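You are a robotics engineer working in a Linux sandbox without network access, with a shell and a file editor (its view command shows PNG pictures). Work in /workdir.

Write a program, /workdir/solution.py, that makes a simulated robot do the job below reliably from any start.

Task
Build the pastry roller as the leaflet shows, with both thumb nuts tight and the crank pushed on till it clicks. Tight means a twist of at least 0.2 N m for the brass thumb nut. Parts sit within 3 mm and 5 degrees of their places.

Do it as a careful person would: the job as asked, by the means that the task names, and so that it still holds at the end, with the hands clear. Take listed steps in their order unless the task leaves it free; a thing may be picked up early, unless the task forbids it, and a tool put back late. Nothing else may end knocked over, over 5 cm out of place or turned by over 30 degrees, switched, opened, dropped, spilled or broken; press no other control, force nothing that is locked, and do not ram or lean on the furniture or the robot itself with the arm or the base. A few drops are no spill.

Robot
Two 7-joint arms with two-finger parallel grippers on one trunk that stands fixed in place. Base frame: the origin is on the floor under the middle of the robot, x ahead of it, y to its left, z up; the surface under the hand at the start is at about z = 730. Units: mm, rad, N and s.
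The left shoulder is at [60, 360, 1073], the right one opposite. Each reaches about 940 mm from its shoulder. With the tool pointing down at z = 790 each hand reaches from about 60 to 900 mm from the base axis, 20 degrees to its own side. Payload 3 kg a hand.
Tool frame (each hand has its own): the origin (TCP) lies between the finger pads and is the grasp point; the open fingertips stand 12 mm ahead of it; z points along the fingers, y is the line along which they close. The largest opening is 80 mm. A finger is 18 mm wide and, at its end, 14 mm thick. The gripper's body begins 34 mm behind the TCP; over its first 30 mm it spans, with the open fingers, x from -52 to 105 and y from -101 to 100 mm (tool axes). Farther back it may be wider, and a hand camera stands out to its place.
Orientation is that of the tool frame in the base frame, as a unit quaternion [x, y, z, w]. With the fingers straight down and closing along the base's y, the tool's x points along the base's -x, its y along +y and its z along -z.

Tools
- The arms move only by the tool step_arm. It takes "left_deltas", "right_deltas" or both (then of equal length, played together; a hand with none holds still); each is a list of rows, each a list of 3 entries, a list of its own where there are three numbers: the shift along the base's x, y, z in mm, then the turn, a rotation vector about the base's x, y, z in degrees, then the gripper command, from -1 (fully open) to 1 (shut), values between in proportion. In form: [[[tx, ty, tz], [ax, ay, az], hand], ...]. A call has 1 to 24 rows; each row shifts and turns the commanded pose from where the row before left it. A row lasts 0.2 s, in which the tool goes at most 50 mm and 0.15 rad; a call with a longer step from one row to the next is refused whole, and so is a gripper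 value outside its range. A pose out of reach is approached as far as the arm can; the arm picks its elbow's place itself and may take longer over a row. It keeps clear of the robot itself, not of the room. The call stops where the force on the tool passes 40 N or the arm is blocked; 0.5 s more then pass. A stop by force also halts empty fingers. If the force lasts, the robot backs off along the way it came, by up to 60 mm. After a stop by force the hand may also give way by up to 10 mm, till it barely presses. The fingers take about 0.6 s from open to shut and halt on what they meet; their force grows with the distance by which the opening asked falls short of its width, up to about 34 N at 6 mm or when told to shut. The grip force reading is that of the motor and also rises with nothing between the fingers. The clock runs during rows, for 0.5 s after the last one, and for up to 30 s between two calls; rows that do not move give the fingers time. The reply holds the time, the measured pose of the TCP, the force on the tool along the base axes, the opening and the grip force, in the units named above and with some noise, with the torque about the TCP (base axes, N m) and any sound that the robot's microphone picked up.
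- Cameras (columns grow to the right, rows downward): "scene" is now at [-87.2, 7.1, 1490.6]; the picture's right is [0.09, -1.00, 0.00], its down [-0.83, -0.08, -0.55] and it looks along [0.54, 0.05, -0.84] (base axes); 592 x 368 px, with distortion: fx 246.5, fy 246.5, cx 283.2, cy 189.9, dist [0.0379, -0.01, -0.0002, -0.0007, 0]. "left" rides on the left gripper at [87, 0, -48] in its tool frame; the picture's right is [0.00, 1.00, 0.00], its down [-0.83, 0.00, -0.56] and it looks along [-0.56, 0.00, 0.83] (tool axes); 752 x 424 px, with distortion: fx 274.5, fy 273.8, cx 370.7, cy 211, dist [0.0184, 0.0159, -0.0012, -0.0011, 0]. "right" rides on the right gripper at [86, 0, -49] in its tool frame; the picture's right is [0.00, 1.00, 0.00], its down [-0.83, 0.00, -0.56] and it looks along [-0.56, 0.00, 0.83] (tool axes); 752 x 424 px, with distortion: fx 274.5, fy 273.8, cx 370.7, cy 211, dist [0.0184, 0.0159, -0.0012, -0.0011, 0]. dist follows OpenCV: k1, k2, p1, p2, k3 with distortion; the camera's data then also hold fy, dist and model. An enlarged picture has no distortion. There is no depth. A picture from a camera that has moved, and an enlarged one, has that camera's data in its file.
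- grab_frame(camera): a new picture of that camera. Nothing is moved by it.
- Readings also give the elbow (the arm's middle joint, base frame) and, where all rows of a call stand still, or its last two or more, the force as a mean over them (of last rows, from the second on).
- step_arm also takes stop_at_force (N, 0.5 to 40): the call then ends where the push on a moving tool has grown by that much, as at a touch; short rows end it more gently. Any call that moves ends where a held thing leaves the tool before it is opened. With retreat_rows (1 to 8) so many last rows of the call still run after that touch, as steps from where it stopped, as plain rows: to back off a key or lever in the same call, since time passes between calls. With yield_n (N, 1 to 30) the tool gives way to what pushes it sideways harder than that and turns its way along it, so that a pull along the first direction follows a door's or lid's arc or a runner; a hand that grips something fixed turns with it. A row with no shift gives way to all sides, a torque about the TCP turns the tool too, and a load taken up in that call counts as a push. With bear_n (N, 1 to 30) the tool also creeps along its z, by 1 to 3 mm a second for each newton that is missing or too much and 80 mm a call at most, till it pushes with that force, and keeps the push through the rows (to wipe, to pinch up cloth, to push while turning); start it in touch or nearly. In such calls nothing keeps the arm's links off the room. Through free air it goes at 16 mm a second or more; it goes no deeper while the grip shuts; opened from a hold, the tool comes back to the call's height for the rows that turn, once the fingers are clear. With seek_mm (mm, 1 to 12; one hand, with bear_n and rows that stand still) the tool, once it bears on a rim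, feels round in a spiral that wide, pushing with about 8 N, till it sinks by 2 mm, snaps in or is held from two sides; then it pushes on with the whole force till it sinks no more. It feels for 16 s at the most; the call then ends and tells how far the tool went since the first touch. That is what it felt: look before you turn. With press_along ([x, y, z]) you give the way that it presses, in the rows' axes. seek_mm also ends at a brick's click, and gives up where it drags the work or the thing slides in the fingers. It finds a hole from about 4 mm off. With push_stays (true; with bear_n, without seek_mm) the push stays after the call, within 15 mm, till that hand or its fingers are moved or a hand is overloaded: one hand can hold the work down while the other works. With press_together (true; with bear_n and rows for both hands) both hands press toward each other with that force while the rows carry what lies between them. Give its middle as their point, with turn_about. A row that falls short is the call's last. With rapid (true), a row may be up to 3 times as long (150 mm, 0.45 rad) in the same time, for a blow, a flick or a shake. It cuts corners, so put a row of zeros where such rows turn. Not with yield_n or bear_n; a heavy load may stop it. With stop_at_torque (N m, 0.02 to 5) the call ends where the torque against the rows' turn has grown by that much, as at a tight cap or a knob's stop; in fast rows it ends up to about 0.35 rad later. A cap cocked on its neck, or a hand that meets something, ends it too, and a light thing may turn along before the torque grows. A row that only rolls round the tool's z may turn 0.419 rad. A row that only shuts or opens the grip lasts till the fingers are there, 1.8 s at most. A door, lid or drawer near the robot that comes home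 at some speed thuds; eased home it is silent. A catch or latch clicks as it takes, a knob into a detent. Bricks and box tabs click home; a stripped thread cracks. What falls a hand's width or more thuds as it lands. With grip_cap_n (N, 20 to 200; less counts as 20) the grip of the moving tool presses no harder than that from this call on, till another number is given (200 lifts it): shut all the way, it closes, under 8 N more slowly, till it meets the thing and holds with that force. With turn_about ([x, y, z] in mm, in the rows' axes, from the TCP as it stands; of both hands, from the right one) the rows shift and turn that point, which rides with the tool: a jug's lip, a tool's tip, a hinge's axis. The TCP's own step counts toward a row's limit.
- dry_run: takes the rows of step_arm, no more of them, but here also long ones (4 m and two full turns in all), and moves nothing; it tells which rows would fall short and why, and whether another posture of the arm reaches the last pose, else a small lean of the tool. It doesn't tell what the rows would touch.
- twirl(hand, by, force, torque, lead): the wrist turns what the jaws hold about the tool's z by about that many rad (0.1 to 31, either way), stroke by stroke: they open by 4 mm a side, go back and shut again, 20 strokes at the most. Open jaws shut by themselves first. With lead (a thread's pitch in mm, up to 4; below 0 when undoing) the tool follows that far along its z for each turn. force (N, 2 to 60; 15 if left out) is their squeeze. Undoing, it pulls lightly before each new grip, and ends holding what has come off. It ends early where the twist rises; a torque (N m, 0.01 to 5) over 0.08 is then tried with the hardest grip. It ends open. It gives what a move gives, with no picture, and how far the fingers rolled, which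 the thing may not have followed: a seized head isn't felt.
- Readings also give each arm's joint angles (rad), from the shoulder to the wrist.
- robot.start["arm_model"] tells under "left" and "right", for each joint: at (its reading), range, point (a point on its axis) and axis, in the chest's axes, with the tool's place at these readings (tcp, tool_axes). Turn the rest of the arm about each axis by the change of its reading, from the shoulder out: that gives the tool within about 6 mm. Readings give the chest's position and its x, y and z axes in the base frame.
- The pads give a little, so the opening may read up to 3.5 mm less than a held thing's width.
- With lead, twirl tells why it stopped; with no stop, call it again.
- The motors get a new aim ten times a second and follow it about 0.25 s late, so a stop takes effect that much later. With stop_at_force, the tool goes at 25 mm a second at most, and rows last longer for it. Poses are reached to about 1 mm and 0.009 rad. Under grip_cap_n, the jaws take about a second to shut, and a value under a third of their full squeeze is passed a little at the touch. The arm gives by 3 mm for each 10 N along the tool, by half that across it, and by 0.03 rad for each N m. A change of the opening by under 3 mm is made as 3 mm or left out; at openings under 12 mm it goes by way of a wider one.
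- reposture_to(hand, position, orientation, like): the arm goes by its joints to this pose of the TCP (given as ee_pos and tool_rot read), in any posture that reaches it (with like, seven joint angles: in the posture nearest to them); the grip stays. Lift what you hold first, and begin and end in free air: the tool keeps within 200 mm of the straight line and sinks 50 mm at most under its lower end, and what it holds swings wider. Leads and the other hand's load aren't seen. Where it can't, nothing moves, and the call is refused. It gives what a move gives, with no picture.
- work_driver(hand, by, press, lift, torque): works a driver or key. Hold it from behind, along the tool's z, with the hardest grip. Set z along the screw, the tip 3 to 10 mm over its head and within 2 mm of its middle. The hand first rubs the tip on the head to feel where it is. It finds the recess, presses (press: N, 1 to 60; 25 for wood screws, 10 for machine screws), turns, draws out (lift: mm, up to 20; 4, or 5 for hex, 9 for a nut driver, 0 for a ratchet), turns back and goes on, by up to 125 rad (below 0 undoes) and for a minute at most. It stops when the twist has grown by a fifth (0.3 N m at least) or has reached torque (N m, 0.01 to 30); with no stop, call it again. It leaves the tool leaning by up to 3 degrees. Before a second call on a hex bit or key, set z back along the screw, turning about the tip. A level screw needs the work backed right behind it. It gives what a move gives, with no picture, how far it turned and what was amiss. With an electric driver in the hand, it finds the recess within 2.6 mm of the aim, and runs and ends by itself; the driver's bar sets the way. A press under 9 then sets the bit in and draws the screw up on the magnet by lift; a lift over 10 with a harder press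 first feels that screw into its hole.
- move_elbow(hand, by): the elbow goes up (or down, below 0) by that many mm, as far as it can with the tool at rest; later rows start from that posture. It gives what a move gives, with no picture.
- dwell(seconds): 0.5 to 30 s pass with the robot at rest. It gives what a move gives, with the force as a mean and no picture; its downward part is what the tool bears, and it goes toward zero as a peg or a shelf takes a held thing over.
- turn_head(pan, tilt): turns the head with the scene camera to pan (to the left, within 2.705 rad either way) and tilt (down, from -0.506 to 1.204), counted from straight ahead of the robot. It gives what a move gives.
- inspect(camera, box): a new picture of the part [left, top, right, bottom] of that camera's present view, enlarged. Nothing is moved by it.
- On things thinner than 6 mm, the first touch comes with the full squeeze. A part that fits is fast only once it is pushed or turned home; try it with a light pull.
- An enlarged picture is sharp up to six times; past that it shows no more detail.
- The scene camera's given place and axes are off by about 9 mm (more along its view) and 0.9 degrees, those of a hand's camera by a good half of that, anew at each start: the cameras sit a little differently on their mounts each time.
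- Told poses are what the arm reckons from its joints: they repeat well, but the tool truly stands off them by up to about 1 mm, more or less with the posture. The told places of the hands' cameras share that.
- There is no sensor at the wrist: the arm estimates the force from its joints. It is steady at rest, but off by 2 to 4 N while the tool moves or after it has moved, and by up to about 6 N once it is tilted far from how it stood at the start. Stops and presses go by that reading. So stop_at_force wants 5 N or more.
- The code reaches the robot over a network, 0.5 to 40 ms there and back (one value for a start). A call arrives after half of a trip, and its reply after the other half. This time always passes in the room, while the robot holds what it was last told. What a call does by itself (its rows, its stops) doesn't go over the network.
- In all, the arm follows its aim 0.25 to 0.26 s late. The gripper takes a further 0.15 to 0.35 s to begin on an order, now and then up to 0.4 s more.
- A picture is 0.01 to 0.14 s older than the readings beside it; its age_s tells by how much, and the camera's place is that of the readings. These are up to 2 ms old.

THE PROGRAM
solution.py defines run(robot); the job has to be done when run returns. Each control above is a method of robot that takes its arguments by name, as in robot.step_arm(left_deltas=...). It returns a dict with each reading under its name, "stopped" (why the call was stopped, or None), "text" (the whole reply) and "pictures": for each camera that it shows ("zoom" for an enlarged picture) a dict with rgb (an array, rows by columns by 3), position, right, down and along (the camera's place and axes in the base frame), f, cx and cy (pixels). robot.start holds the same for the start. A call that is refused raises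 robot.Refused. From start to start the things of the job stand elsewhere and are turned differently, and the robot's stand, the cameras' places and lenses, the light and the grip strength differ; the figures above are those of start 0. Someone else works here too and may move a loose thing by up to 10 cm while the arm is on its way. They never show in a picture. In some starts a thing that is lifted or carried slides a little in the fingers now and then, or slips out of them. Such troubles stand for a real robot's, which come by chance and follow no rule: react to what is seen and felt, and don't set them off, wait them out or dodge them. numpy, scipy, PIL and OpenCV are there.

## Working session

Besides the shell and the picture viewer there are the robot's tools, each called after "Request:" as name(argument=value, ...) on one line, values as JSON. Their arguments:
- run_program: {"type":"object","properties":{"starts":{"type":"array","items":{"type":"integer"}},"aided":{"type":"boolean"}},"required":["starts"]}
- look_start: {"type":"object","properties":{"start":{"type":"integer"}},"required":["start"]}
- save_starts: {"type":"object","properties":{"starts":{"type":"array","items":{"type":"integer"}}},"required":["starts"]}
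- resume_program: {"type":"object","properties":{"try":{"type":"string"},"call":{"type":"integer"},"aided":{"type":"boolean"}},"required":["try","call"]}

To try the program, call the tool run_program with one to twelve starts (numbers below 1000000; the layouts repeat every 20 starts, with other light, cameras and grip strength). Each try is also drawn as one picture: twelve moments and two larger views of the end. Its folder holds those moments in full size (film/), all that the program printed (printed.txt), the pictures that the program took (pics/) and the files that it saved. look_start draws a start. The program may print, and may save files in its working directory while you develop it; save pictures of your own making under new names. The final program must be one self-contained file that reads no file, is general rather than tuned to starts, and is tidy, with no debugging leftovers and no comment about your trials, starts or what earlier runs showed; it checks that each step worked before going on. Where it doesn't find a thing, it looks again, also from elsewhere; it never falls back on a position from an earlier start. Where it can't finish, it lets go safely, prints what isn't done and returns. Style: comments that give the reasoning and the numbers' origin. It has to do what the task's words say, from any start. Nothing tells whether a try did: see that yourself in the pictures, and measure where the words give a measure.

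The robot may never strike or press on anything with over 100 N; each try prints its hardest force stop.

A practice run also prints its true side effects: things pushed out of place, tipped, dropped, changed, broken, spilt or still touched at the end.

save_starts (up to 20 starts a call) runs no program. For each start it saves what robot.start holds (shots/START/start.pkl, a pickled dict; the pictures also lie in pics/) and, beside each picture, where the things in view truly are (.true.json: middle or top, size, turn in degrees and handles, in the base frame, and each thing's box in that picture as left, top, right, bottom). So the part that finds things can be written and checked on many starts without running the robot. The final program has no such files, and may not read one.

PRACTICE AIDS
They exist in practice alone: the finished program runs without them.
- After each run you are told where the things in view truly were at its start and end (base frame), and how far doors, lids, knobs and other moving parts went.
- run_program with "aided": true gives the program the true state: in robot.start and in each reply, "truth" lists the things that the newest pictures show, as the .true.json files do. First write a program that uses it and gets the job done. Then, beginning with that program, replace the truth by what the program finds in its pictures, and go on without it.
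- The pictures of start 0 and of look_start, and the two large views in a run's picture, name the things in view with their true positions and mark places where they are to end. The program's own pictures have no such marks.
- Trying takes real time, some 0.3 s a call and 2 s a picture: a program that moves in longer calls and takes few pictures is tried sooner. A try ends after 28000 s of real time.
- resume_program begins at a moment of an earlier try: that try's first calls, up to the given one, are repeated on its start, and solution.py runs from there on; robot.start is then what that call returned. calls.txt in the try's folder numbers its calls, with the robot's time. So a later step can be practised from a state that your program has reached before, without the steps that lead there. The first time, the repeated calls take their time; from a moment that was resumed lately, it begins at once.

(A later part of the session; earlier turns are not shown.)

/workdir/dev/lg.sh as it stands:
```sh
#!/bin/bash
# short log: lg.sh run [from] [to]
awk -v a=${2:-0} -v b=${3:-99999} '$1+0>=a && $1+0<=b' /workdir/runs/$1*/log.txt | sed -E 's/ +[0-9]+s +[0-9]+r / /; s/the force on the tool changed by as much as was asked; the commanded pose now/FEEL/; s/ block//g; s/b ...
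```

Request:
run_program(starts=[309,311,303,307,313,310], aided=true)

```text
start 309: the program ran to its end; ended at 1240 s after 686 calls; force stops 1, the hardest at 40 N; side effects: roller bar on the floor; stove guard was pushed out of place; roller bar was dropped, not set down; roller low0 was dropped, not set down; picture: runs/036_start309/film.png
truly, at the start (base frame, mm): bronze seat block middle [564.0, -208.0, 752.0], turned -150.0 degrees; bronze seat block middle [821.0, -264.0, 751.0], turned -131.0 degrees; white spacer block middle [780.0, -40.0, 759.0], turned 76.0 degrees; white spacer block middle [500.0, -122.0, 759.0], turned -156.0 degrees; black cover block middle [677.0, -74.0, 751.0], turned -58.0 degrees; black cover block middle [722.0, -369.0, 750.0], turned 53.0 degrees; wooden roller middle [761.0, 312.0, 758.0], turned 180.0 degrees; steel drive roller middle [671.0, 301.0, 758.0], turned 180.0 degrees; red top plate middle [548.0, 36.0, 750.0], turned -83.0 degrees; brass thumb nut middle [489.0, -297.0, 748.0], turned -92.0 degrees; brass thumb nut middle [836.0, -342.0, 743.0], turned 93.0 degrees; roller crank middle [571.0, -291.0, 749.0], turned 0.0 degrees; roller base middle [675.0, 57.0, 806.0], turned -90.0 degrees; green prep board middle [645.0, 37.0, 737.0], turned -90.0 degrees
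truly, at the end (base frame, mm): bronze seat block middle [676.0, 126.0, 768.0], turned -90.0 degrees; bronze seat block middle [675.0, -13.0, 768.0], turned -89.0 degrees; white spacer block middle [676.0, 126.0, 803.0], turned 90.0 degrees; white spacer block middle [675.0, -14.0, 803.0], turned 90.0 degrees; black cover block middle [676.0, 127.0, 836.0], turned 90.0 degrees; black cover block middle [676.0, -14.0, 836.0], turned 90.0 degrees; wooden roller middle [676.0, 57.0, 782.0], turned -180.0 degrees; steel drive roller middle [676.0, 45.0, 823.0], turned 180.0 degrees; red top plate middle [425.0, 302.0, 12.0], turned -132.0 degrees; brass thumb nut middle [489.0, -297.0, 748.0], turned -92.0 degrees; brass thumb nut middle [836.0, -342.0, 743.0], turned 93.0 degrees; roller crank middle [571.0, -291.0, 749.0], turned 0.0 degrees
Trying again: the bronze seat block was dropped.
Trying again: the black cover block was dropped.
Trying again: the top plate was dropped.
Trying again: the right arm has no free way.
Trying again: the top plate isn't seen clearly where it was.
Trying again: the top plate isn't seen clearly where it was.
Trying again: the right arm has no free way.
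Trying again: the top plate isn't seen clearly in the fingers.
Trying again: something lies where the top plate was to be laid.
Trying again: something lies where the top plate was to be laid.
Trying again: there is no spot to lay the top plate on.
Trying again: there is no spot to lay the top plate on.
Trying again: there is no spot to lay the top plate on.
Trying again: there is no spot to lay the top plate on.
Trying again: there is no spot to lay the top plate on.
Trying again: there is no spot to lay the top plate on.
Trying again: there is no spot to lay the top plate on.
Trying again: there is no spot to lay the top plate on.
Trying again: there is no spot to lay the top plate on.
Trying again: there is no spot to lay the top plate on.
Trying again: there is no spot to lay the top plate on.
Trying again: there is no spot to lay the top plate on.
Trying again: there is no spot to lay the top plate on.
Trying again: there is no spot to lay the top plate on.
Trying again: there is no spot to lay the top plate on.
Trying again: there is no spot to lay the top plate on.
Trying again: there is no spot to lay the top plate on.
Trying again: there is no spot to lay the top plate on.
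Trying again: there is no spot to lay the top plate on.
Trying again: there is no spot to lay the top plate on.
Trying again: there is no spot to lay the top plate on.
Trying again: there is no spot to lay the top plate on.
Not done: top plate, left thumb nut, right thumb nut, crank.

start 311: the program ran to its end; ended at 2599 s after 1505 calls; force stops 0; side effects: roller bar was dropped, not set down; roller nut1 was dropped, not set down; picture: runs/036_start311/film.png
truly, at the start (base frame, mm): bronze seat block middle [736.0, -87.0, 752.0], turned -38.0 degrees; bronze seat block middle [722.0, -6.0, 752.0], turned 45.0 degrees; white spacer block middle [608.0, -401.0, 759.0], turned 87.0 degrees; white spacer block middle [497.0, -152.0, 759.0], turned 160.0 degrees; black cover block middle [424.0, -35.0, 749.0], turned 65.0 degrees; black cover block middle [608.0, -332.0, 751.0], turned -56.0 degrees; wooden roller middle [711.0, 262.0, 758.0], turned -180.0 degrees; steel drive roller middle [621.0, 251.0, 758.0], turned 180.0 degrees; red top plate middle [495.0, 329.0, 750.0], turned -112.0 degrees; brass thumb nut middle [435.0, -312.0, 748.0], turned 52.0 degrees; brass thumb nut middle [758.0, -362.0, 748.0], turned -20.0 degrees; roller crank middle [522.0, -341.0, 749.0], turned 0.0 degrees; roller base middle [625.0, 7.0, 806.0], turned -90.0 degrees; green prep board middle [595.0, -13.0, 737.0], turned -90.0 degrees; roller leaflet middle [908.0, -63.0, 863.0], turned -88.0 degrees
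truly, at the end (base frame, mm): bronze seat block middle [625.0, -63.0, 768.0], turned 91.0 degrees; bronze seat block middle [626.0, 77.0, 768.0], turned 90.0 degrees; white spacer block middle [625.0, -63.0, 803.0], turned 90.0 degrees; white spacer block middle [626.0, 77.0, 803.0], turned -90.0 degrees; black cover block middle [625.0, 77.0, 836.0], turned -90.0 degrees; black cover block middle [625.0, -63.0, 836.0], turned -90.0 degrees; wooden roller middle [625.0, 7.0, 782.0], turned 180.0 degrees; steel drive roller middle [626.0, -4.0, 823.0], turned 180.0 degrees; red top plate middle [625.0, 8.0, 861.0], turned 90.0 degrees; brass thumb nut middle [645.0, -63.0, 865.0], turned -89.0 degrees; brass thumb nut middle [862.0, -583.0, 743.0], turned 32.0 degrees; roller crank middle [522.0, -341.0, 749.0], turned 0.0 degrees
Trying again: the bronze seat block doesn't lie as it did.
Trying again: the white spacer block was dropped.
Trying again: the top plate was dropped.
Trying again: the thumb nut was dropped.
Trying again: the thumb nut was dropped.
Trying again: no thumb nut was found.
Trying again: no thumb nut was found.
Trying again: no thumb nut was found.
Trying again: no thumb nut was found.
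Trying again: the thumb nut isn't seen clearly where it was.
Trying again: no thumb nut was found.
Trying again: the thumb nut isn't seen clearly where it was.
Trying again: no thumb nut was found.
Trying again: no thumb nut was found.
Trying again: no thumb nut was found.
Trying again: no thumb nut was found.
Trying again: no thumb nut was found.
Trying again: no thumb nut was found.
Trying again: the thumb nut isn't seen clearly where it was.
Trying again: no thumb nut was found.
Trying again: the thumb nut isn't seen clearly where it was.
Trying again: no thumb nut was found.
Trying again: no thumb nut was found.
Trying again: no thumb nut was found.
Trying again: no thumb nut was found.
Trying again: no thumb nut was found.
Not done: left thumb nut, crank.

start 303: the program ran to its end; ended at 1517 s after 743 calls; force stops 0; side effects: roller nut1 was dropped, not set down; roller crank was dropped, not set down; picture: runs/036_start303/film.png
truly, at the start (base frame, mm): bronze seat block middle [381.0, 33.0, 752.0], turned -176.0 degrees; bronze seat block middle [562.0, -100.0, 752.0], turned -61.0 degrees; white spacer block middle [375.0, 135.0, 759.0], turned 5.0 degrees; white spacer block middle [273.0, -34.0, 757.0], turned 66.0 degrees; black cover block middle [495.0, -98.0, 751.0], turned -178.0 degrees; black cover block middle [294.0, -95.0, 751.0], turned 95.0 degrees; wooden roller middle [561.0, 312.0, 758.0], turned 180.0 degrees; steel drive roller middle [471.0, 301.0, 758.0], turned 180.0 degrees; red top plate middle [317.0, 294.0, 750.0], turned -81.0 degrees; brass thumb nut middle [603.0, -257.0, 748.0], turned 124.0 degrees; brass thumb nut middle [575.0, -316.0, 748.0], turned 131.0 degrees; roller crank middle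 [371.0, -291.0, 749.0], turned 0.0 degrees; roller leaflet middle [766.0, -3.0, 863.0], turned -93.0 degrees; roller base middle [475.0, 57.0, 806.0], turned -90.0 degrees; green prep board middle [445.0, 37.0, 737.0], turned -90.0 degrees
truly, at the end (base frame, mm): bronze seat block middle [475.0, -13.0, 768.0], turned -90.0 degrees; bronze seat block middle [475.0, 126.0, 768.0], turned -91.0 degrees; white spacer block middle [474.0, 127.0, 803.0], turned 90.0 degrees; white spacer block middle [474.0, -14.0, 803.0], turned 90.0 degrees; black cover block middle [475.0, 127.0, 836.0], turned 90.0 degrees; black cover block middle [474.0, -13.0, 836.0], turned -90.0 degrees; wooden roller middle [475.0, 56.0, 782.0], turned 180.0 degrees; steel drive roller middle [475.0, 47.0, 823.0], turned 0.0 degrees; red top plate middle [474.0, 58.0, 861.0], turned -90.0 degrees; brass thumb nut middle [495.0, -13.0, 865.0], turned -168.0 degrees; brass thumb nut middle [455.0, 127.0, 865.0], turned -49.0 degrees; roller crank middle [475.0, -62.0, 797.0], turned 2.0 degrees
Trying again: the black cover block was dropped.
Trying again: the thumb nut was dropped.
Trying again: the thumb nut was dropped.
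Trying again: the crank was dropped.
The pastry roller is built.

start 307: the program ran to its end; ended at 1932 s after 1093 calls; force stops 0; side effects: none; picture: runs/036_start307/film.png
truly, at the start (base frame, mm): bronze seat block middle [517.0, -449.0, 752.0], turned 20.0 degrees; bronze seat block middle [392.0, -360.0, 752.0], turned -7.0 degrees; white spacer block middle [302.0, 25.0, 759.0], turned 54.0 degrees; white spacer block middle [429.0, -255.0, 759.0], turned -158.0 degrees; black cover block middle [267.0, -453.0, 751.0], turned 76.0 degrees; black cover block middle [518.0, -58.0, 751.0], turned 31.0 degrees; wooden roller middle [511.0, 212.0, 758.0], turned -180.0 degrees; steel drive roller middle [421.0, 201.0, 758.0], turned 180.0 degrees; red top plate middle [298.0, 164.0, 750.0], turned 46.0 degrees; brass thumb nut middle [320.0, -224.0, 748.0], turned 72.0 degrees; brass thumb nut middle [235.0, -183.0, 748.0], turned 42.0 degrees; roller crank middle [322.0, -391.0, 749.0], turned 0.0 degrees; roller leaflet middle [729.0, -44.0, 863.0], turned -96.0 degrees; roller base middle [425.0, -43.0, 806.0], turned -90.0 degrees; green prep board middle [395.0, -63.0, 737.0], turned -90.0 degrees
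truly, at the end (base frame, mm): bronze seat block middle [425.0, 27.0, 768.0], turned -90.0 degrees; bronze seat block middle [424.0, -113.0, 768.0], turned -90.0 degrees; white spacer block middle [423.0, -116.0, 881.0], turned -86.0 degrees; white spacer block middle [425.0, 28.0, 803.0], turned -90.0 degrees; black cover block middle [267.0, -453.0, 751.0], turned 76.0 degrees; black cover block middle [518.0, -58.0, 751.0], turned 31.0 degrees; wooden roller middle [425.0, -43.0, 782.0], turned 180.0 degrees; steel drive roller middle [421.0, 201.0, 758.0], turned 180.0 degrees; red top plate middle [298.0, 164.0, 750.0], turned 46.0 degrees; brass thumb nut middle [320.0, -224.0, 748.0], turned 72.0 degrees; brass thumb nut middle [235.0, -183.0, 748.0], turned 42.0 degrees; roller crank middle [322.0, -391.0, 749.0], turned 0.0 degrees
Trying again: the bronze seat block was dropped.
Trying again: the white spacer block was dropped.
Trying again: the white spacer block was dropped.
Trying again: the white spacer block isn't seen clearly where it was.
Trying again: no white spacer block was found.
Trying again: no white spacer block was found.
Trying again: no white spacer block was found.
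Trying again: the left camera can't get there.
Trying again: the right camera can't get there.
Trying again: the white spacer block isn't seen clearly where it was.
Trying again: no white spacer block was found.
Trying again: no white spacer block was found.
Trying again: no white spacer block was found.
Trying again: the white spacer block isn't seen clearly where it was.
Trying again: no white spacer block was found.
Trying again: the white spacer block isn't seen clearly where it was.
Trying again: no white spacer block was found.
Trying again: the white spacer block isn't seen clearly where it was.
Trying again: the white spacer block isn't seen clearly where it was.
Trying again: no white spacer block was found.
Trying again: no white spacer block was found.
Trying again: the white spacer block isn't seen clearly where it was.
Trying again: no white spacer block was found.
Trying again: no white spacer block was found.
Trying again: no white spacer block was found.
Trying again: no white spacer block was found.
Not done: right white spacer block, steel roller, left black cover block, right black cover block, top plate, left thumb nut, right thumb nut, crank.

start 313: the program ran to its end; ended at 1921 s after 929 calls; force stops 0; side effects: roller nut0 was dropped, not set down; roller crank was dropped, not set down; roller bar was dropped, not set down; roller low0 was dropped, not set down; picture: runs/036_start313/film.png
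truly, at the start (base frame, mm): bronze seat block middle [476.0, -141.0, 752.0], turned 142.0 degrees; bronze seat block middle [595.0, -141.0, 752.0], turned 177.0 degrees; white spacer block middle [609.0, -15.0, 759.0], turned 173.0 degrees; white spacer block middle [386.0, -125.0, 759.0], turned 79.0 degrees; black cover block middle [659.0, -328.0, 751.0], turned 58.0 degrees; black cover block middle [659.0, -424.0, 749.0], turned -140.0 degrees; wooden roller middle [611.0, 262.0, 758.0], turned 180.0 degrees; steel drive roller middle [521.0, 251.0, 758.0], turned 180.0 degrees; red top plate middle [358.0, 45.0, 750.0], turned 79.0 degrees; brass thumb nut middle [605.0, -247.0, 748.0], turned -167.0 degrees; brass thumb nut middle [501.0, -255.0, 748.0], turned 90.0 degrees; roller crank middle [421.0, -341.0, 749.0], turned 0.0 degrees; roller base middle [525.0, 7.0, 806.0], turned -90.0 degrees; green prep board middle [495.0, -13.0, 737.0], turned -90.0 degrees; roller leaflet middle [811.0, 36.0, 863.0], turned -95.0 degrees
truly, at the end (base frame, mm): bronze seat block middle [525.0, -63.0, 768.0], turned -91.0 degrees; bronze seat block middle [525.0, 77.0, 768.0], turned -91.0 degrees; white spacer block middle [526.0, -64.0, 803.0], turned 90.0 degrees; white spacer block middle [526.0, 76.0, 803.0], turned -90.0 degrees; black cover block middle [526.0, 77.0, 836.0], turned 90.0 degrees; black cover block middle [526.0, -63.0, 836.0], turned 91.0 degrees; wooden roller middle [525.0, 7.0, 782.0], turned 180.0 degrees; steel drive roller middle [525.0, -3.0, 823.0], turned 180.0 degrees; red top plate middle [526.0, 6.0, 861.0], turned 90.0 degrees; brass thumb nut middle [505.0, 77.0, 865.0], turned 172.0 degrees; brass thumb nut middle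 [545.0, -63.0, 865.0], turned -112.0 degrees; roller crank middle [525.0, -113.0, 797.0], turned 179.0 degrees
Trying again: the bronze seat block doesn't lie as it did.
Trying again: the bronze seat block was dropped.
Trying again: the black cover block was dropped.
Trying again: the top plate was dropped.
Trying again: the thumb nut was dropped.
Trying again: the thumb nut was dropped.
Trying again: the crank was dropped.
Trying again: the fingers met something beside the crank.
The pastry roller is built.

start 310: the program ran to its end; ended at 2046 s after 1016 calls; force stops 0; side effects: none; picture: runs/036_start310/film.png
truly, at the start (base frame, mm): bronze seat block middle [469.0, 39.0, 752.0], turned -1.0 degrees; bronze seat block middle [485.0, -211.0, 752.0], turned -67.0 degrees; white spacer block middle [655.0, -200.0, 759.0], turned -4.0 degrees; white spacer block middle [398.0, -231.0, 759.0], turned 98.0 degrees; black cover block middle [563.0, -107.0, 751.0], turned -102.0 degrees; black cover block middle [575.0, -309.0, 751.0], turned 101.0 degrees; wooden roller middle [661.0, 312.0, 758.0], turned -180.0 degrees; steel drive roller middle [571.0, 301.0, 758.0], turned 180.0 degrees; red top plate middle [389.0, 179.0, 750.0], turned -80.0 degrees; brass thumb nut middle [391.0, -317.0, 748.0], turned 11.0 degrees; brass thumb nut middle [357.0, -171.0, 743.0], turned -90.0 degrees; roller crank middle [472.0, -291.0, 749.0], turned 0.0 degrees; roller leaflet middle [863.0, 130.0, 863.0], turned -90.0 degrees; roller base middle [575.0, 57.0, 806.0], turned -90.0 degrees; green prep board middle [545.0, 37.0, 737.0], turned -90.0 degrees
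truly, at the end (base frame, mm): bronze seat block middle [574.0, 127.0, 768.0], turned 90.0 degrees; bronze seat block middle [575.0, -13.0, 768.0], turned 90.0 degrees; white spacer block middle [575.0, 128.0, 803.0], turned 90.0 degrees; white spacer block middle [575.0, -13.0, 803.0], turned 90.0 degrees; black cover block middle [575.0, 127.0, 836.0], turned -90.0 degrees; black cover block middle [575.0, -13.0, 836.0], turned -90.0 degrees; wooden roller middle [575.0, 57.0, 782.0], turned -180.0 degrees; steel drive roller middle [575.0, 47.0, 823.0], turned 180.0 degrees; red top plate middle [575.0, 57.0, 861.0], turned -90.0 degrees; brass thumb nut middle [554.0, 127.0, 865.0], turned 47.0 degrees; brass thumb nut middle [595.0, -13.0, 865.0], turned 155.0 degrees; roller crank middle [574.0, -63.0, 797.0], turned -175.0 degrees
Trying again: the white spacer block was dropped.
Trying again: the white spacer block has slipped out.
Trying again: the black cover block has slipped out.
Trying again: the black cover block was dropped.
Trying again: the thumb nut was dropped.
Trying again: the thumb nut was dropped.
Trying again: the crank was dropped.
Trying again: the crank has slipped out.
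The pastry roller is built.
```

```bash
cd /workdir; cat /tmp/fall.txt /tmp/start.txt; grep -n "DROP top" runs/036_start309/log.txt | head -2; n=$(grep "DROP top" runs/036_start309/log.txt | awk '{print $1}'); W=260 bash dev/lg.sh 036_start309 $((n-5)) | grep -v "there is no spot" | head -60
```

```text
fall 60 stuck {'top plate': 2, 'thumb nut': 4, 'bronze seat block': 1, 'crank': 1} rough {'bronze seat block': 10, 'wooden roller': 5, 'thumb nut': 8, 'top plate': 4, 'crank': 2, 'black cover block': 2, 'steel roller': 1} slowest 106s
11 top p [-88, 43, 0]; 12 thumb [-29, -9, 26]; 24 top p [-53, 32, 16]; 46 thumb [43, 4, 26]; 48 bronz [13, 19, 25]; 56 thumb [33, -44, 26]; 59 thumb [-32, 38, 26]; 59 crank [-36, -71, 27]
moved 0 
149: 517   887s  1370r    DROP top plate [628.4   9.3 909.7] base [675.4  56.  738.2] moving [-22.8  38.8   0. ]
 515 taken w 13.7 look edges 0.77 
 517 DROP top plate [628.4 9.3 909.7] base [675.4 56. 738.2] moving [-22.8 38.8 0.]
 519 !! TROUBLE in seat the top plate was dropped
 520 == ckpt top plate
 563 base [0.9 -0.8 0.] [0.1 0. -0.] edges 0.67
 563 survey crank [544 -258 749]; thumb [488 -297 748]; thumb [836 -342 743] tilt 90; top pl [573 16 755]
 563 TRUE [('red top plat', [572.0, 17.0, 750.0], 180, -94.0)]
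 563 plan top plate [573.4 16.3 755.5] left w 13 lean 10 cost 35.8 -> top plate
 567 locate top plate [572.5 17.2 755.6] tilt 0 edges 0.42 [565, 567]
 567 !! TROUBLE in examine the top plate isn't seen clearly where it was
 568 == ckpt top plate
 591 base [-1.4 0.4 0.2] [-0.2 0.3 0.3] edges 0.64
 591 survey top pl [572 17 756]; crank [544 -258 749]; thumb [489 -297 748]; thumb [840 -341 740] tilt 180
 591 TRUE [('red top plat', [572.0, 17.0, 750.0], 180, -94.0)]
 591 plan top plate [572.5 16.7 755.5] left w 13 lean 10 cost 35.5 -> top plate
 597 locate top plate [568.7 10.4 738.1] tilt 0 edges 0.24 [595, 597]
 597 !! TROUBLE in examine the top plate isn't seen clearly where it was
 599 == ckpt top plate
 642 base [0.3 -1. -1.1] [-0.3 0. 0.4] edges 0.56
 642 survey crank [544 -258 749]; thumb [488 -297 748]; thumb [836 -343 743] tilt 90; top pl [574 16 756]
 642 TRUE [('red top plat', [572.0, 17.0, 750.0], 180, -94.0)]
 642 plan top plate [573.6 16.2 755.7] left w 13 lean 1 cost 35.7 -> top plate
 646 locate top plate [572.4 17.3 755.9] tilt 1 edges 0.41 [644, 646]
 646 plan top plate [572.4 17.3 755.9] left w 13 lean 1 cost 35.2 -> top plate
 655 taken w 5.2 look edges 0.63 ROUGH [-2.1 -0.3 -0.] [1.1 -16.5 6.9]
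 658 !! TROUBLE in look_at_load the top plate isn't seen clearly in the fingers
 660 plan top plate [587.5 -150.2 738.] right w 13 lean 0 cost 1.4 -> top plate
 660 aside to [587.5 -150.2 738.] up [0. 0. 1.]
 664 * step_arm left stopped in row 3 (left hand): FEEL li [588.9 -148.6 802.3] [-2.6 0.9 0.7] 
 665 !! TROUBLE in lay_down something lies where the top plate was to be laid
 668 plan top plate [722.5 -150.8 738.] right w 13 lean 0 cost 1.7 -> top plate
 668 aside to [722.5 -150.8 752.1] up [-0. -0.2 1.]
 672 * step_arm left stopped in row 4 (left hand): FEEL li [719. -149. 808.] [-0.6 1.7 -0.6] 
 673 !! TROUBLE in lay_down something lies where the top plate was to be laid
 682 * step_arm left stopped in row 14 (left hand): FEEL l [390.4 420.1 804.3] [-3. 0.5 -3.] 
 683 * step_arm left thud [390.4 420. 804.5] [-2.6 0. -1.7] 
 686 end
```

View /workdir/runs/036_start309/film.png

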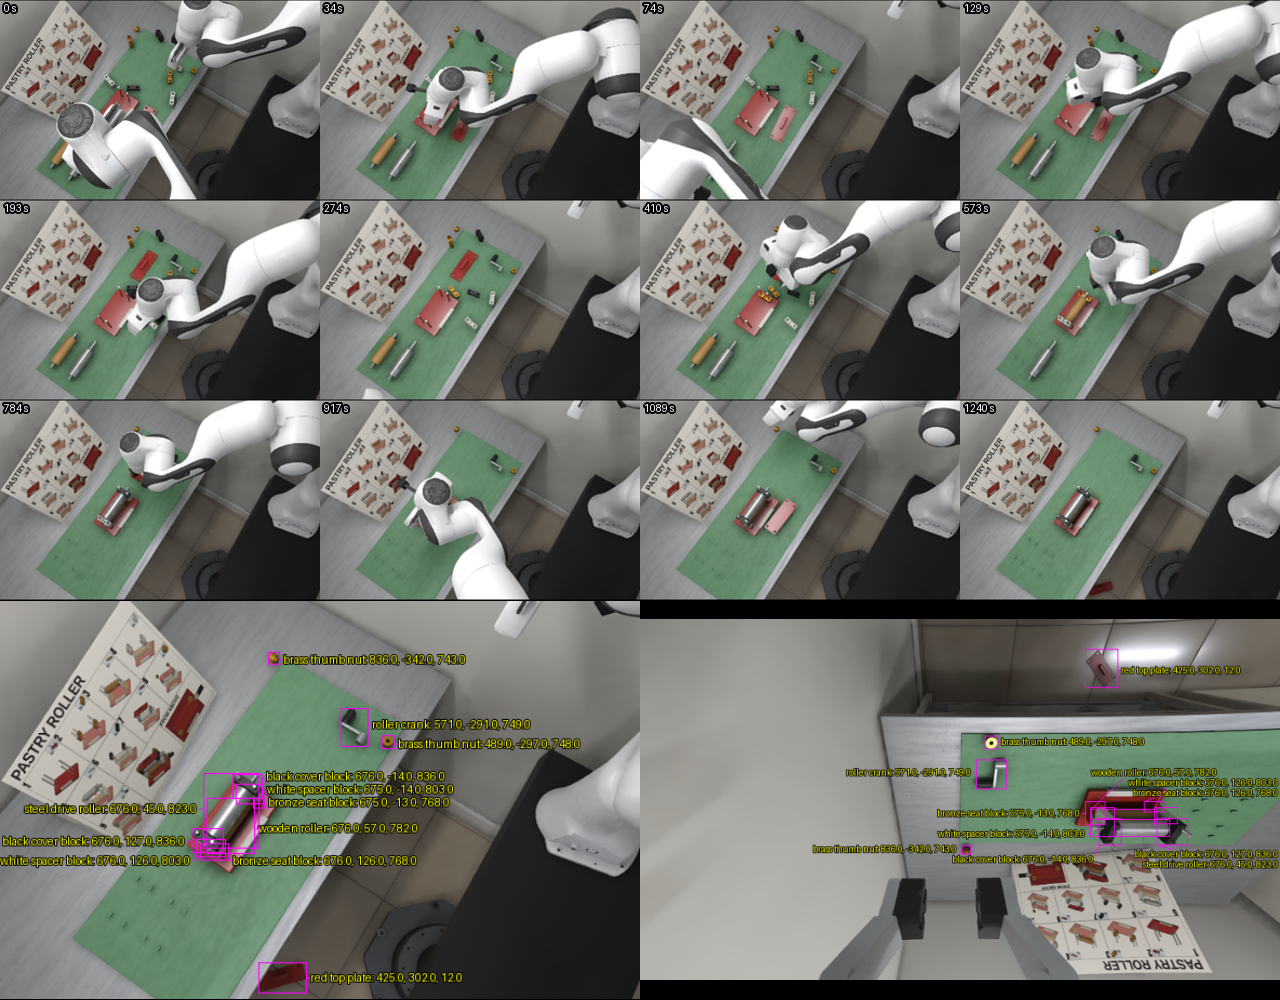

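```bash
cd /workdir; n=$(grep -m1 "passed its" runs/036_start309/log.txt | awk '{print $1}'); W=260 bash dev/lg.sh 036_start309 $((n-60)) $((n+8)); echo; n=$(grep "DROP white" runs/036_start307/log.txt | tail -1| awk '{print $1}'); W=260 bash dev/lg.sh 036_start307 $((n-3)) $((n+130))
```

```text
 204 base [1.3 -0.5 -0.8] [0.4 -0.1 -0.2] edges 0.71
 204 survey wooden [763 310 758]; steel [672 311 758]; top pl [700 -198 738]; crank [544 -258 749]; bronze [663 -58 752]; bronze [821 -265 751] tilt 16; white [518 21 759] tilt 180; white [500 -122 759] tilt 180; black [585 -103 751]; black [721 -369 750] tilt
 204 TRUE [('bronze ', [662.0, -58.0, 752.0], 0, -108.0), ('bronze seat ', [821.0, -264.0, 751.0], 16, -131.0)]
 204 plan bronze [820.6 -264.7 750.8] right w 18 lean 14 cost 3.1 -> right bronze seat
 211 locate bronze [820. -264.2 750.8] tilt 15 edges 0.75 [207, 211]
 211 plan bronze [820. -264.2 750.8] right w 18 lean 13 cost 3.0 -> right bronze seat
 220 taken w 18.0 look edges 0.79 
 223 load [-1.3 -0.4 -0.7] [-0.3 -0.1 -0.] edges 0.84 fits 1 w 18.0
 224 base [-1.3 -0. 0.6] [-0.4 0. 0.4] edges 0.69
 226 * step_arm right stopped in row 16 (right hand): FEEL [675.7 -13.6 894.8] [-0.4 -1.1 -2.1] 
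 227 * step_arm right stopped in row 4 (right hand): the force on the tool passed its limit at 40 N (the readings are from after the [675.3 -14. 832.6] [-2.8 -0.2 0.4] 
 229 load [0. -0. 0.2] [0.1 -0.1 0.3] edges 0.83 fits 1 w 18.0
 229 slide_in True miss [55.4 0.7 0.9] F [-1.1 -0.5 -1.2]
 232 sought right bronze [-3.2 0.2 0.8] edges 0.79 [232] 
 232 == ckpt bronze
 232 plan bronze [662.6 -58.4 752.] right w 58 lean 20 cost 7.1 -> left bronze seat

 320 taken w 17.6 look edges 0.79 
 322 DROP white [429.2 -117. 925.4] base [425.7 -44.4 738.2] moving [-2.1 2.8 0.]
 324 !! TROUBLE in seat the white was dropped
 325 == ckpt white
 362 base [-1.9 3. 0.2] [0.1 -0.2 0.] edges 0.63
 362 survey steel [420 213 758]; top pl [297 165 738]; crank [295 -358 749]; black [268 -453 751]; black [517 -57 752]; thumb [236 -183 748]; thumb [321 -224 748]; white [558 326 770] tilt 104
 362 TRUE [('white', [423.0, -116.0, 881.0], 169, -86.0), ('white spacer', [425.0, 28.0, 803.0], 0, -90.0)]
 362 plan white [557.6 325.9 770.3] left w 18 lean 46 cost 6.3 -> right white spacer
 370 locate white [548. 319.3 768.1] tilt 86 edges 0.13 [366, 370]
 370 !! TROUBLE in examine the white isn't seen clearly where it was
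 372 == ckpt white
 393 base [0.7 -0.8 -1.8] [-0.3 -0.3 -0.1] edges 0.52
 393 survey steel [420 213 758]; top pl [297 165 738]; crank [296 -361 750]; black [519 -58 751]; black [268 -455 751]; thumb [321 -224 748]; thumb [236 -184 748]
 393 TRUE [('white', [423.0, -116.0, 881.0], 169, -86.0), ('white spacer', [425.0, 28.0, 803.0], 0, -90.0)]
 398 base [0.9 -1.2 1.8] [-0. 0.3 -0.1] edges 0.49
 398 sought right white [77.2 0.1 2.9] edges 0.38 [395, 397] 
 398 !! TROUBLE in advance no white was found
 399 == ckpt white
 436 base [-1.4 1.9 0.] [0.3 -0.1 0.2] edges 0.65
 436 survey steel [420 213 758]; top pl [297 165 739]; crank [295 -358 749]; black [268 -453 751]; black [518 -57 751]; thumb [321 -224 748]; thumb [236 -183 748]
 436 TRUE [('white', [423.0, -116.0, 881.0], 169, -86.0), ('white spacer', [425.0, 28.0, 803.0], 0, -90.0)]
 441 base [1.3 -2.2 0.2] [-0.3 0.1 -0.1] edges 0.50
 441 sought right white [76.3 0.3 2.7] edges 0.38 [438, 440] 
 441 !! TROUBLE in advance no white was found
 442 == ckpt white
```

```bash
cd /workdir; cat src/40_find.py
```

```text
# ---------------------------------------------------------------- finding things

FLAT = (50, 50, 0.7, 0.3, 0.3, 30)      # how far a pose may give, in mm and degrees, when it rests on a level
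FREE = (20, 20, 10, 20, 20, 30)         # and when it may lean or hang anywhere
SEEN, SURE = 0.28, 0.45                 # shares of its edges with which a thing counts as there, and as beyond doubt


def plan_view(views, masks, points):
    """For each point, the share of the views that see it in which their mask is set there."""
    hits, seen = np.zeros(len(points)), np.zeros(len(points))
    for view, mask in zip(views, masks):
        uv = view.project(points)
        sees = view.inside(uv)
        sees[sees] = ~view.hidden(points[sees])
        u, v = uv[sees].round().astype(int).T
        hits[sees] += mask[v, u]
        seen += sees
    return hits / np.maximum(seen, 1)


def grid(xs, ys, z):
    return np.stack(np.broadcast_arrays(xs[:, None], ys[None], z), -1)


def largest_patch(views, masks, z):
    """The smallest rectangle round the largest patch of a mask on a level: its pose, y along its length, and sides."""
    cells = grid(np.arange(150, 1000, 4.0), np.arange(-700, 700, 4.0), z)
    share = plan_view(views, masks, cells.reshape(-1, 3)).reshape(cells.shape[:2])
    patches = cv2.morphologyEx((share > 0.4).astype(np.uint8), cv2.MORPH_OPEN, np.ones((3, 3), np.uint8))
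    count, labels, stats, _ = cv2.connectedComponentsWithStats(patches)
    if count < 2:
        return np.eye(4), np.zeros(2)
    centre, sides, yaw = cv2.minAreaRect(cells[labels == 1 + stats[1:, 4].argmax(), :2].astype(np.float32))
    yaw = (yaw + 90 * (sides[0] > sides[1]) + 90) % 180 - 90
    return frame((*centre, z), turn(Z, yaw)), np.sort(sides)


def colours(view):
    """Masks for the things' colours; light and dark are told against the board."""
    r, g, b = cv2.split(view.blurred(1)[0] ** 2)
    green = g > 1.12 * np.maximum(r, b)
    # Glare turns the red paint pink, but leaves its green and blue alike, unlike those of brass and wood.
    red = (r > 1.25 * g) & (g - b < 0.35 * (r - g))
    gold = (b < 0.72 * g) & ~green & ~red
    plain, grey = ~(green | red | gold), r + g + b
    grey /= np.median(grey[green] if green.mean() > 0.05 else grey)
    # Seen from straight above, a brass face mirrors the lamp and is all but white.
    return dict(green=green, red=red, gold=gold, brass=gold | (plain & (grey > 1.35)),
                light=plain & (grey > 0.8), dark=plain & (grey < 0.8))


def could_be_part(view, world):
    """Pixels over the board, and those of the steel bench, itself light or dark, near edges of several directions."""
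    scale = view.scale(view.on_plane(view.centre, BOARD_TOP))
    field = view.edge_field(0.8 * scale)
    field = cv2.resize(np.dstack([field, np.linalg.norm(field, axis=2)]), None, fx=0.25, fy=0.25, interpolation=cv2.INTER_AREA)
    field = cv2.GaussianBlur(field, (0, 0), 2 * scale)
    busy = cv2.resize(field[..., 2] - np.hypot(field[..., 0], field[..., 1]), tuple(view.size)) > 0.07
    points = view.on_plane(grid(*map(np.arange, view.size), 0)[..., :2].swapaxes(0, 1), BOARD_TOP)
    return (world.inside_board(points) > 2) | (busy & (world.inside_bench(points) > 0))


def find_board(views):
    T, sides = largest_patch(views, [colours(view)["green"] for view in views], BOARD_TOP)
    if np.abs(sides - (340, 800)).max() > 70:
        raise Trouble("the board wasn't found")
    return fit(BOARD, T, views, (20, 12, 8, 5), FLAT)[0]


def find_leaflet(views, board):
    """It stands behind the board and faces the robot."""
    poses = [board @ frame((245, y, 0), turn(Z, yaw) @ LEAFLET_LEAN) for y in range(-240, 241, 80) for yaw in range(-18, 19, 3)]
    poses, scores = search(LEAFLET, poses, 65, 6, views)
    if scores.max() < 0.3:
        raise Trouble("the leaflet wasn't found")
    return fit(LEAFLET, poses[scores.argmax()], views, (12, 8, 5), (50, 50, 0.2, 0.3, 0.3, 30))[0]


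def find_base(views):
    """It is the largest red thing; its label faces the robot."""
    centre = largest_patch(views, [colours(view)["red"] for view in views], BOARD_TOP + BASE_TOP)[0][:2, 3]
    poses = [frame((*centre, BOARD_TOP), turn(Z, yaw)) for yaw in range(-90, 91, 6)]
    poses, scores = search(BASE.shape, poses, 60, 6, views)
    if scores.max() < 0.2:
        raise Trouble("the base wasn't found")
    return fit(BASE.shape, poses[scores.argmax()], views, (10, 6, 4), FLAT)[0]


def follow_base(views, world, load=()):
    """Fit the base anew, with what is built on it. If it isn't where it was, someone has moved it, by 100 mm at most."""
    whole = Assembly([(t.kind.shape, inverse(world.base.pose) @ t.pose) for t in world.things if t.built])
    others = [t.solid for t in world.loose()] + list(load)
    level = frame((*world.base.place[:2], BOARD_TOP), turn(Z, heading(world.base.pose[:3, 0])))
    pose, edges = fit(whole, level, views, (5, 3, 2, 1.5), FLAT, others)
    if edges < SEEN:
        poses, scores = search(whole, [level @ frame(R=turn(Z, yaw)) for yaw in range(-45, 46, 5)], 110, 5, views, load)
        pose, edges = fit(whole, poses[scores.argmax()], views, (10, 6, 4, 3, 2, 1.5), FLAT, others)
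    if edges < SEEN:
        raise Trouble("the base isn't seen where it was")
    world.move_base(pose)


def silhouette(view, solids, margin=0):
    """The pixels that the things cover."""
    mask = np.zeros(view.size[::-1], np.uint8)
    for shape, T in solids:
        for solid in shape.solids:
            points = carry(T, solid.skin(30 if isinstance(solid, Box) else 10))
            if carry(inverse(view.pose), points)[:, 2].min() > 10:
                hull = cv2.convexHull(view.project(points).round().astype(np.int32))
                cv2.fillConvexPoly(mask, hull, 1)
    return cv2.dilate(mask, np.ones((2 * margin + 1,) * 2, np.uint8)) > 0


def laid_flat(kind, T, world):
    """The nearest pose in which the thing rests on the level under it."""
    ways = [(T @ twin, rest) for twin in kind.twins for rest, _ in kind.rests]
    T, rest = max(ways, key=lambda way: way[0][2, :3] @ way[1][2, :3])
    up = T[:3, :3] @ rest[2, :3]
    R = Rotation.align_vectors([Z], [up])[0].as_matrix() @ T[:3, :3]
    return frame((*T[:2, 3], world.level(T[:3, 3]) + rest[2, 3]), R)


def settle(kind, T, views, world, reach, without=None):
    """Fit a loose thing. It rests flat, or else leans, unless the pictures clearly show that it doesn't."""
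    others = world.solids(without)
    free, edges = fit(kind.shape, T, views, (reach, reach, reach / 2, 1.5), FREE, others)
    flat, flat_edges = fit(kind.shape, laid_flat(kind, free, world), views, (3, 1.5, 1.5), FLAT, others)
    # Depth is what pictures tell worst, so a leaning thing is slid along the line of sight till it touches.
    skin = carry(free, kind.shape.skin)
    sight = np.mean([view.pose[:3, 3] for view in views], 0) - free[:3, 3]
    leaning = shifted(free, sight / sight[2] * (world.ground(skin, -2) - skin[:, 2]).max())
    leaning, leaning_edges = fit(kind.shape, leaning, views, (2, 1.5), (20, 20, 0.5, 5, 5, 30), others)
    propped = np.ptp(world.ground(skin)) > 0 or any(s.distance(carry(inverse(P), skin)).min() < 3 for s, P in others)
    pose, edges = max((flat, flat_edges), (leaning, leaning_edges - (0.04 if propped else 0.2)), (free, edges - 0.2), key=lambda f: f[1])
    if kind in (WOOD, STEEL):       # a roller's turn about its axis means nothing
        pose = pose @ frame(R=turn(Y, math.degrees(math.atan2(pose[2, 0], pose[2, 2]))))
    # Nothing lies in the board, whatever the pictures say.
    skin = carry(pose, kind.shape.skin)
    return shifted(pose, max((world.ground(skin, -2) - skin[:, 2]).max(), 0) * Z), edges


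def locate(kind, seed, radius, views, world, without=None):
    """The pose near a point that fits the pictures best, of all the ways in which the thing can lie."""
    tolerance, others, found = max(2, kind.shape.radius / 20), world.solids(without), []
    rests = [(shifted(rest, world.level(seed) * Z), period) for rest, period in kind.rests]
    levels = world.level(circle(seed, 2, min(kind.shape.radius, 35), 10)[:, :3])
    if np.ptp(levels) > 0:
        # A 58 mm block that has tipped over the board's 8 mm edge leans by some 14 degrees, over the base's 16 mm by 22.
        tipped = frame((levels.min() + 4 + np.ptp(levels) / 2) * Z, turn(X, 6 + np.ptp(levels)))
        rests += [(tipped @ rest, 360) for rest, _ in kind.rests[:2]]
    for rest, period in rests:
        about = frame(-carry(rest, kind.patch) * [1, 1, 0]) @ rest
        poses = [frame((*seed[:2], 0), turn(Z, yaw)) @ about for yaw in np.arange(0, period, 7.5)]
        poses, scores = search(kind.shape, poses, radius, tolerance, views, others)
        # Most parts look much the same after a half turn, so that is tried as well.
        found += [(scores[k], poses[k]) for k in [scores.argmax()] + [(scores.argmax() + 24) % 48] * (period == 360)]
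    found.sort(key=lambda f: -f[0])
    fits = [settle(kind, T, views, world, 2.5 * tolerance, without) for score, T in found[:7] if score > 0.5 * found[0][0]]
    # The pose that accounts for most edges wins, such as that with the notch where it is seen.
    merit = lambda fitted: explained(kind.shape, *fitted, views, others)
    pose, edges = max(fits, key=merit, default=(np.eye(4), 0))
    if 0.2 < edges < kind.clear:
        # A shadow or a highlight that runs beside an edge may have caught the fit.
        fits += [settle(kind, shifted(pose, 4 * way), views, world, 3, without) for way in (X, -X, Y, -Y)]
    pose, edges = max(fits, key=merit, default=(pose, edges))
    if kind.flip is None or edges < 0.2:
        return pose, edges
    # A notch or the shaft counts for less than a slightly better fit of the body, so both ways round are rated on the very same spot.
    pose, edges = max((pose, edges), settle(kind, pose, views, world, 2, without), key=merit)
    return max(pose, pose @ frame(R=kind.flip), key=lambda T: merit((T, support(kind.shape, T, views, others)))), edges


def best_views(views, point):
    """Up to three views that have the point well inside them; all of one hand, as the arms disagree by some 2 mm."""
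    seeing = [v for v in views if v.inside(v.project(point), 12) and not v.hidden(point[None])[0]]
    seeing.sort(key=lambda v: np.abs(2 * v.project(point) / v.size - 1).max())
    return [v for v in seeing if v.mount is seeing[0].mount][:3]


def find_parts(views, world, wanted):
    """Add the wanted number of each kind to the world, as far as the pictures show them."""
    cells = carry(world.board, grid(np.arange(-204, 300, 4.0), np.arange(-548, 549, 4.0), 0.0))
    cells[..., 2] = world.level(cells) + 14     # about the middle of a part
    masks, room = [colours(view) for view in views], [could_be_part(view, world) for view in views]
    doubtful = []
    for kind in PARTS:
        fixed = [(LEAFLET, world.leaflet), (BASE.shape if kind is PLATE else RODS_AND_LABEL, world.base.pose)]
        known = [silhouette(view, world.solids(world.base) + view.blockers + fixed, 5) for view in views]
        share = plan_view(views, [m[kind.colour] & r & ~k for m, r, k in zip(masks, room, known)], cells.reshape(-1, 3))
        share = cv2.GaussianBlur(share.reshape(cells.shape[:2]), (0, 0), min(kind.shape.radius, 60) / 12)
        found = []
        while wanted[kind] and len(found) < 8 and sum(f[1] > SURE for f in found) < wanted[kind] and share.max() > 0.1:
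            seed = cells[np.unravel_index(share.argmax(), share.shape)]
            share[np.linalg.norm(cells - seed, axis=2) < min(kind.shape.radius, 40)] = 0
            near = best_views(views, seed)
            if near:
                T, edges = locate(kind, seed, min(0.6 * kind.shape.radius + 4, 30), near, world)
                inside = [(silhouette(v, [(kind.shape, T)]), masks[views.index(v)][kind.colour]) for v in near]
                tint = sum((a & b).sum() for a, b in inside) / (sum(a.sum() for a, _ in inside) + 1)
                if tint > 0.3 and world.inside_bench(T[:3, 3]) > 0 and all(np.linalg.norm((T - f[0])[:3, 3]) > 12 for f in found):
                    found.append((T, edges))
                    if edges > SURE:
                        share[kind.shape.distance(carry(inverse(T), cells)) < 12] = 0
                else:
                    found.append((np.eye(4), 0))
        for T, edges in sorted(found, key=lambda f: -f[1]):
            if edges > SURE and len(world.loose(kind)) < wanted[kind]:
                world.things.append(Thing(kind, T))
            elif edges > SEEN:
                doubtful.append((edges, Thing(kind, T)))
    # A poor fit may be another part of the same colour, so these come last.
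    for _, thing in sorted(doubtful, key=lambda d: -d[0]):
        if len(world.loose(thing.kind)) < wanted[thing.kind] and not world.overlaps(thing):
            world.things.append(thing)
```

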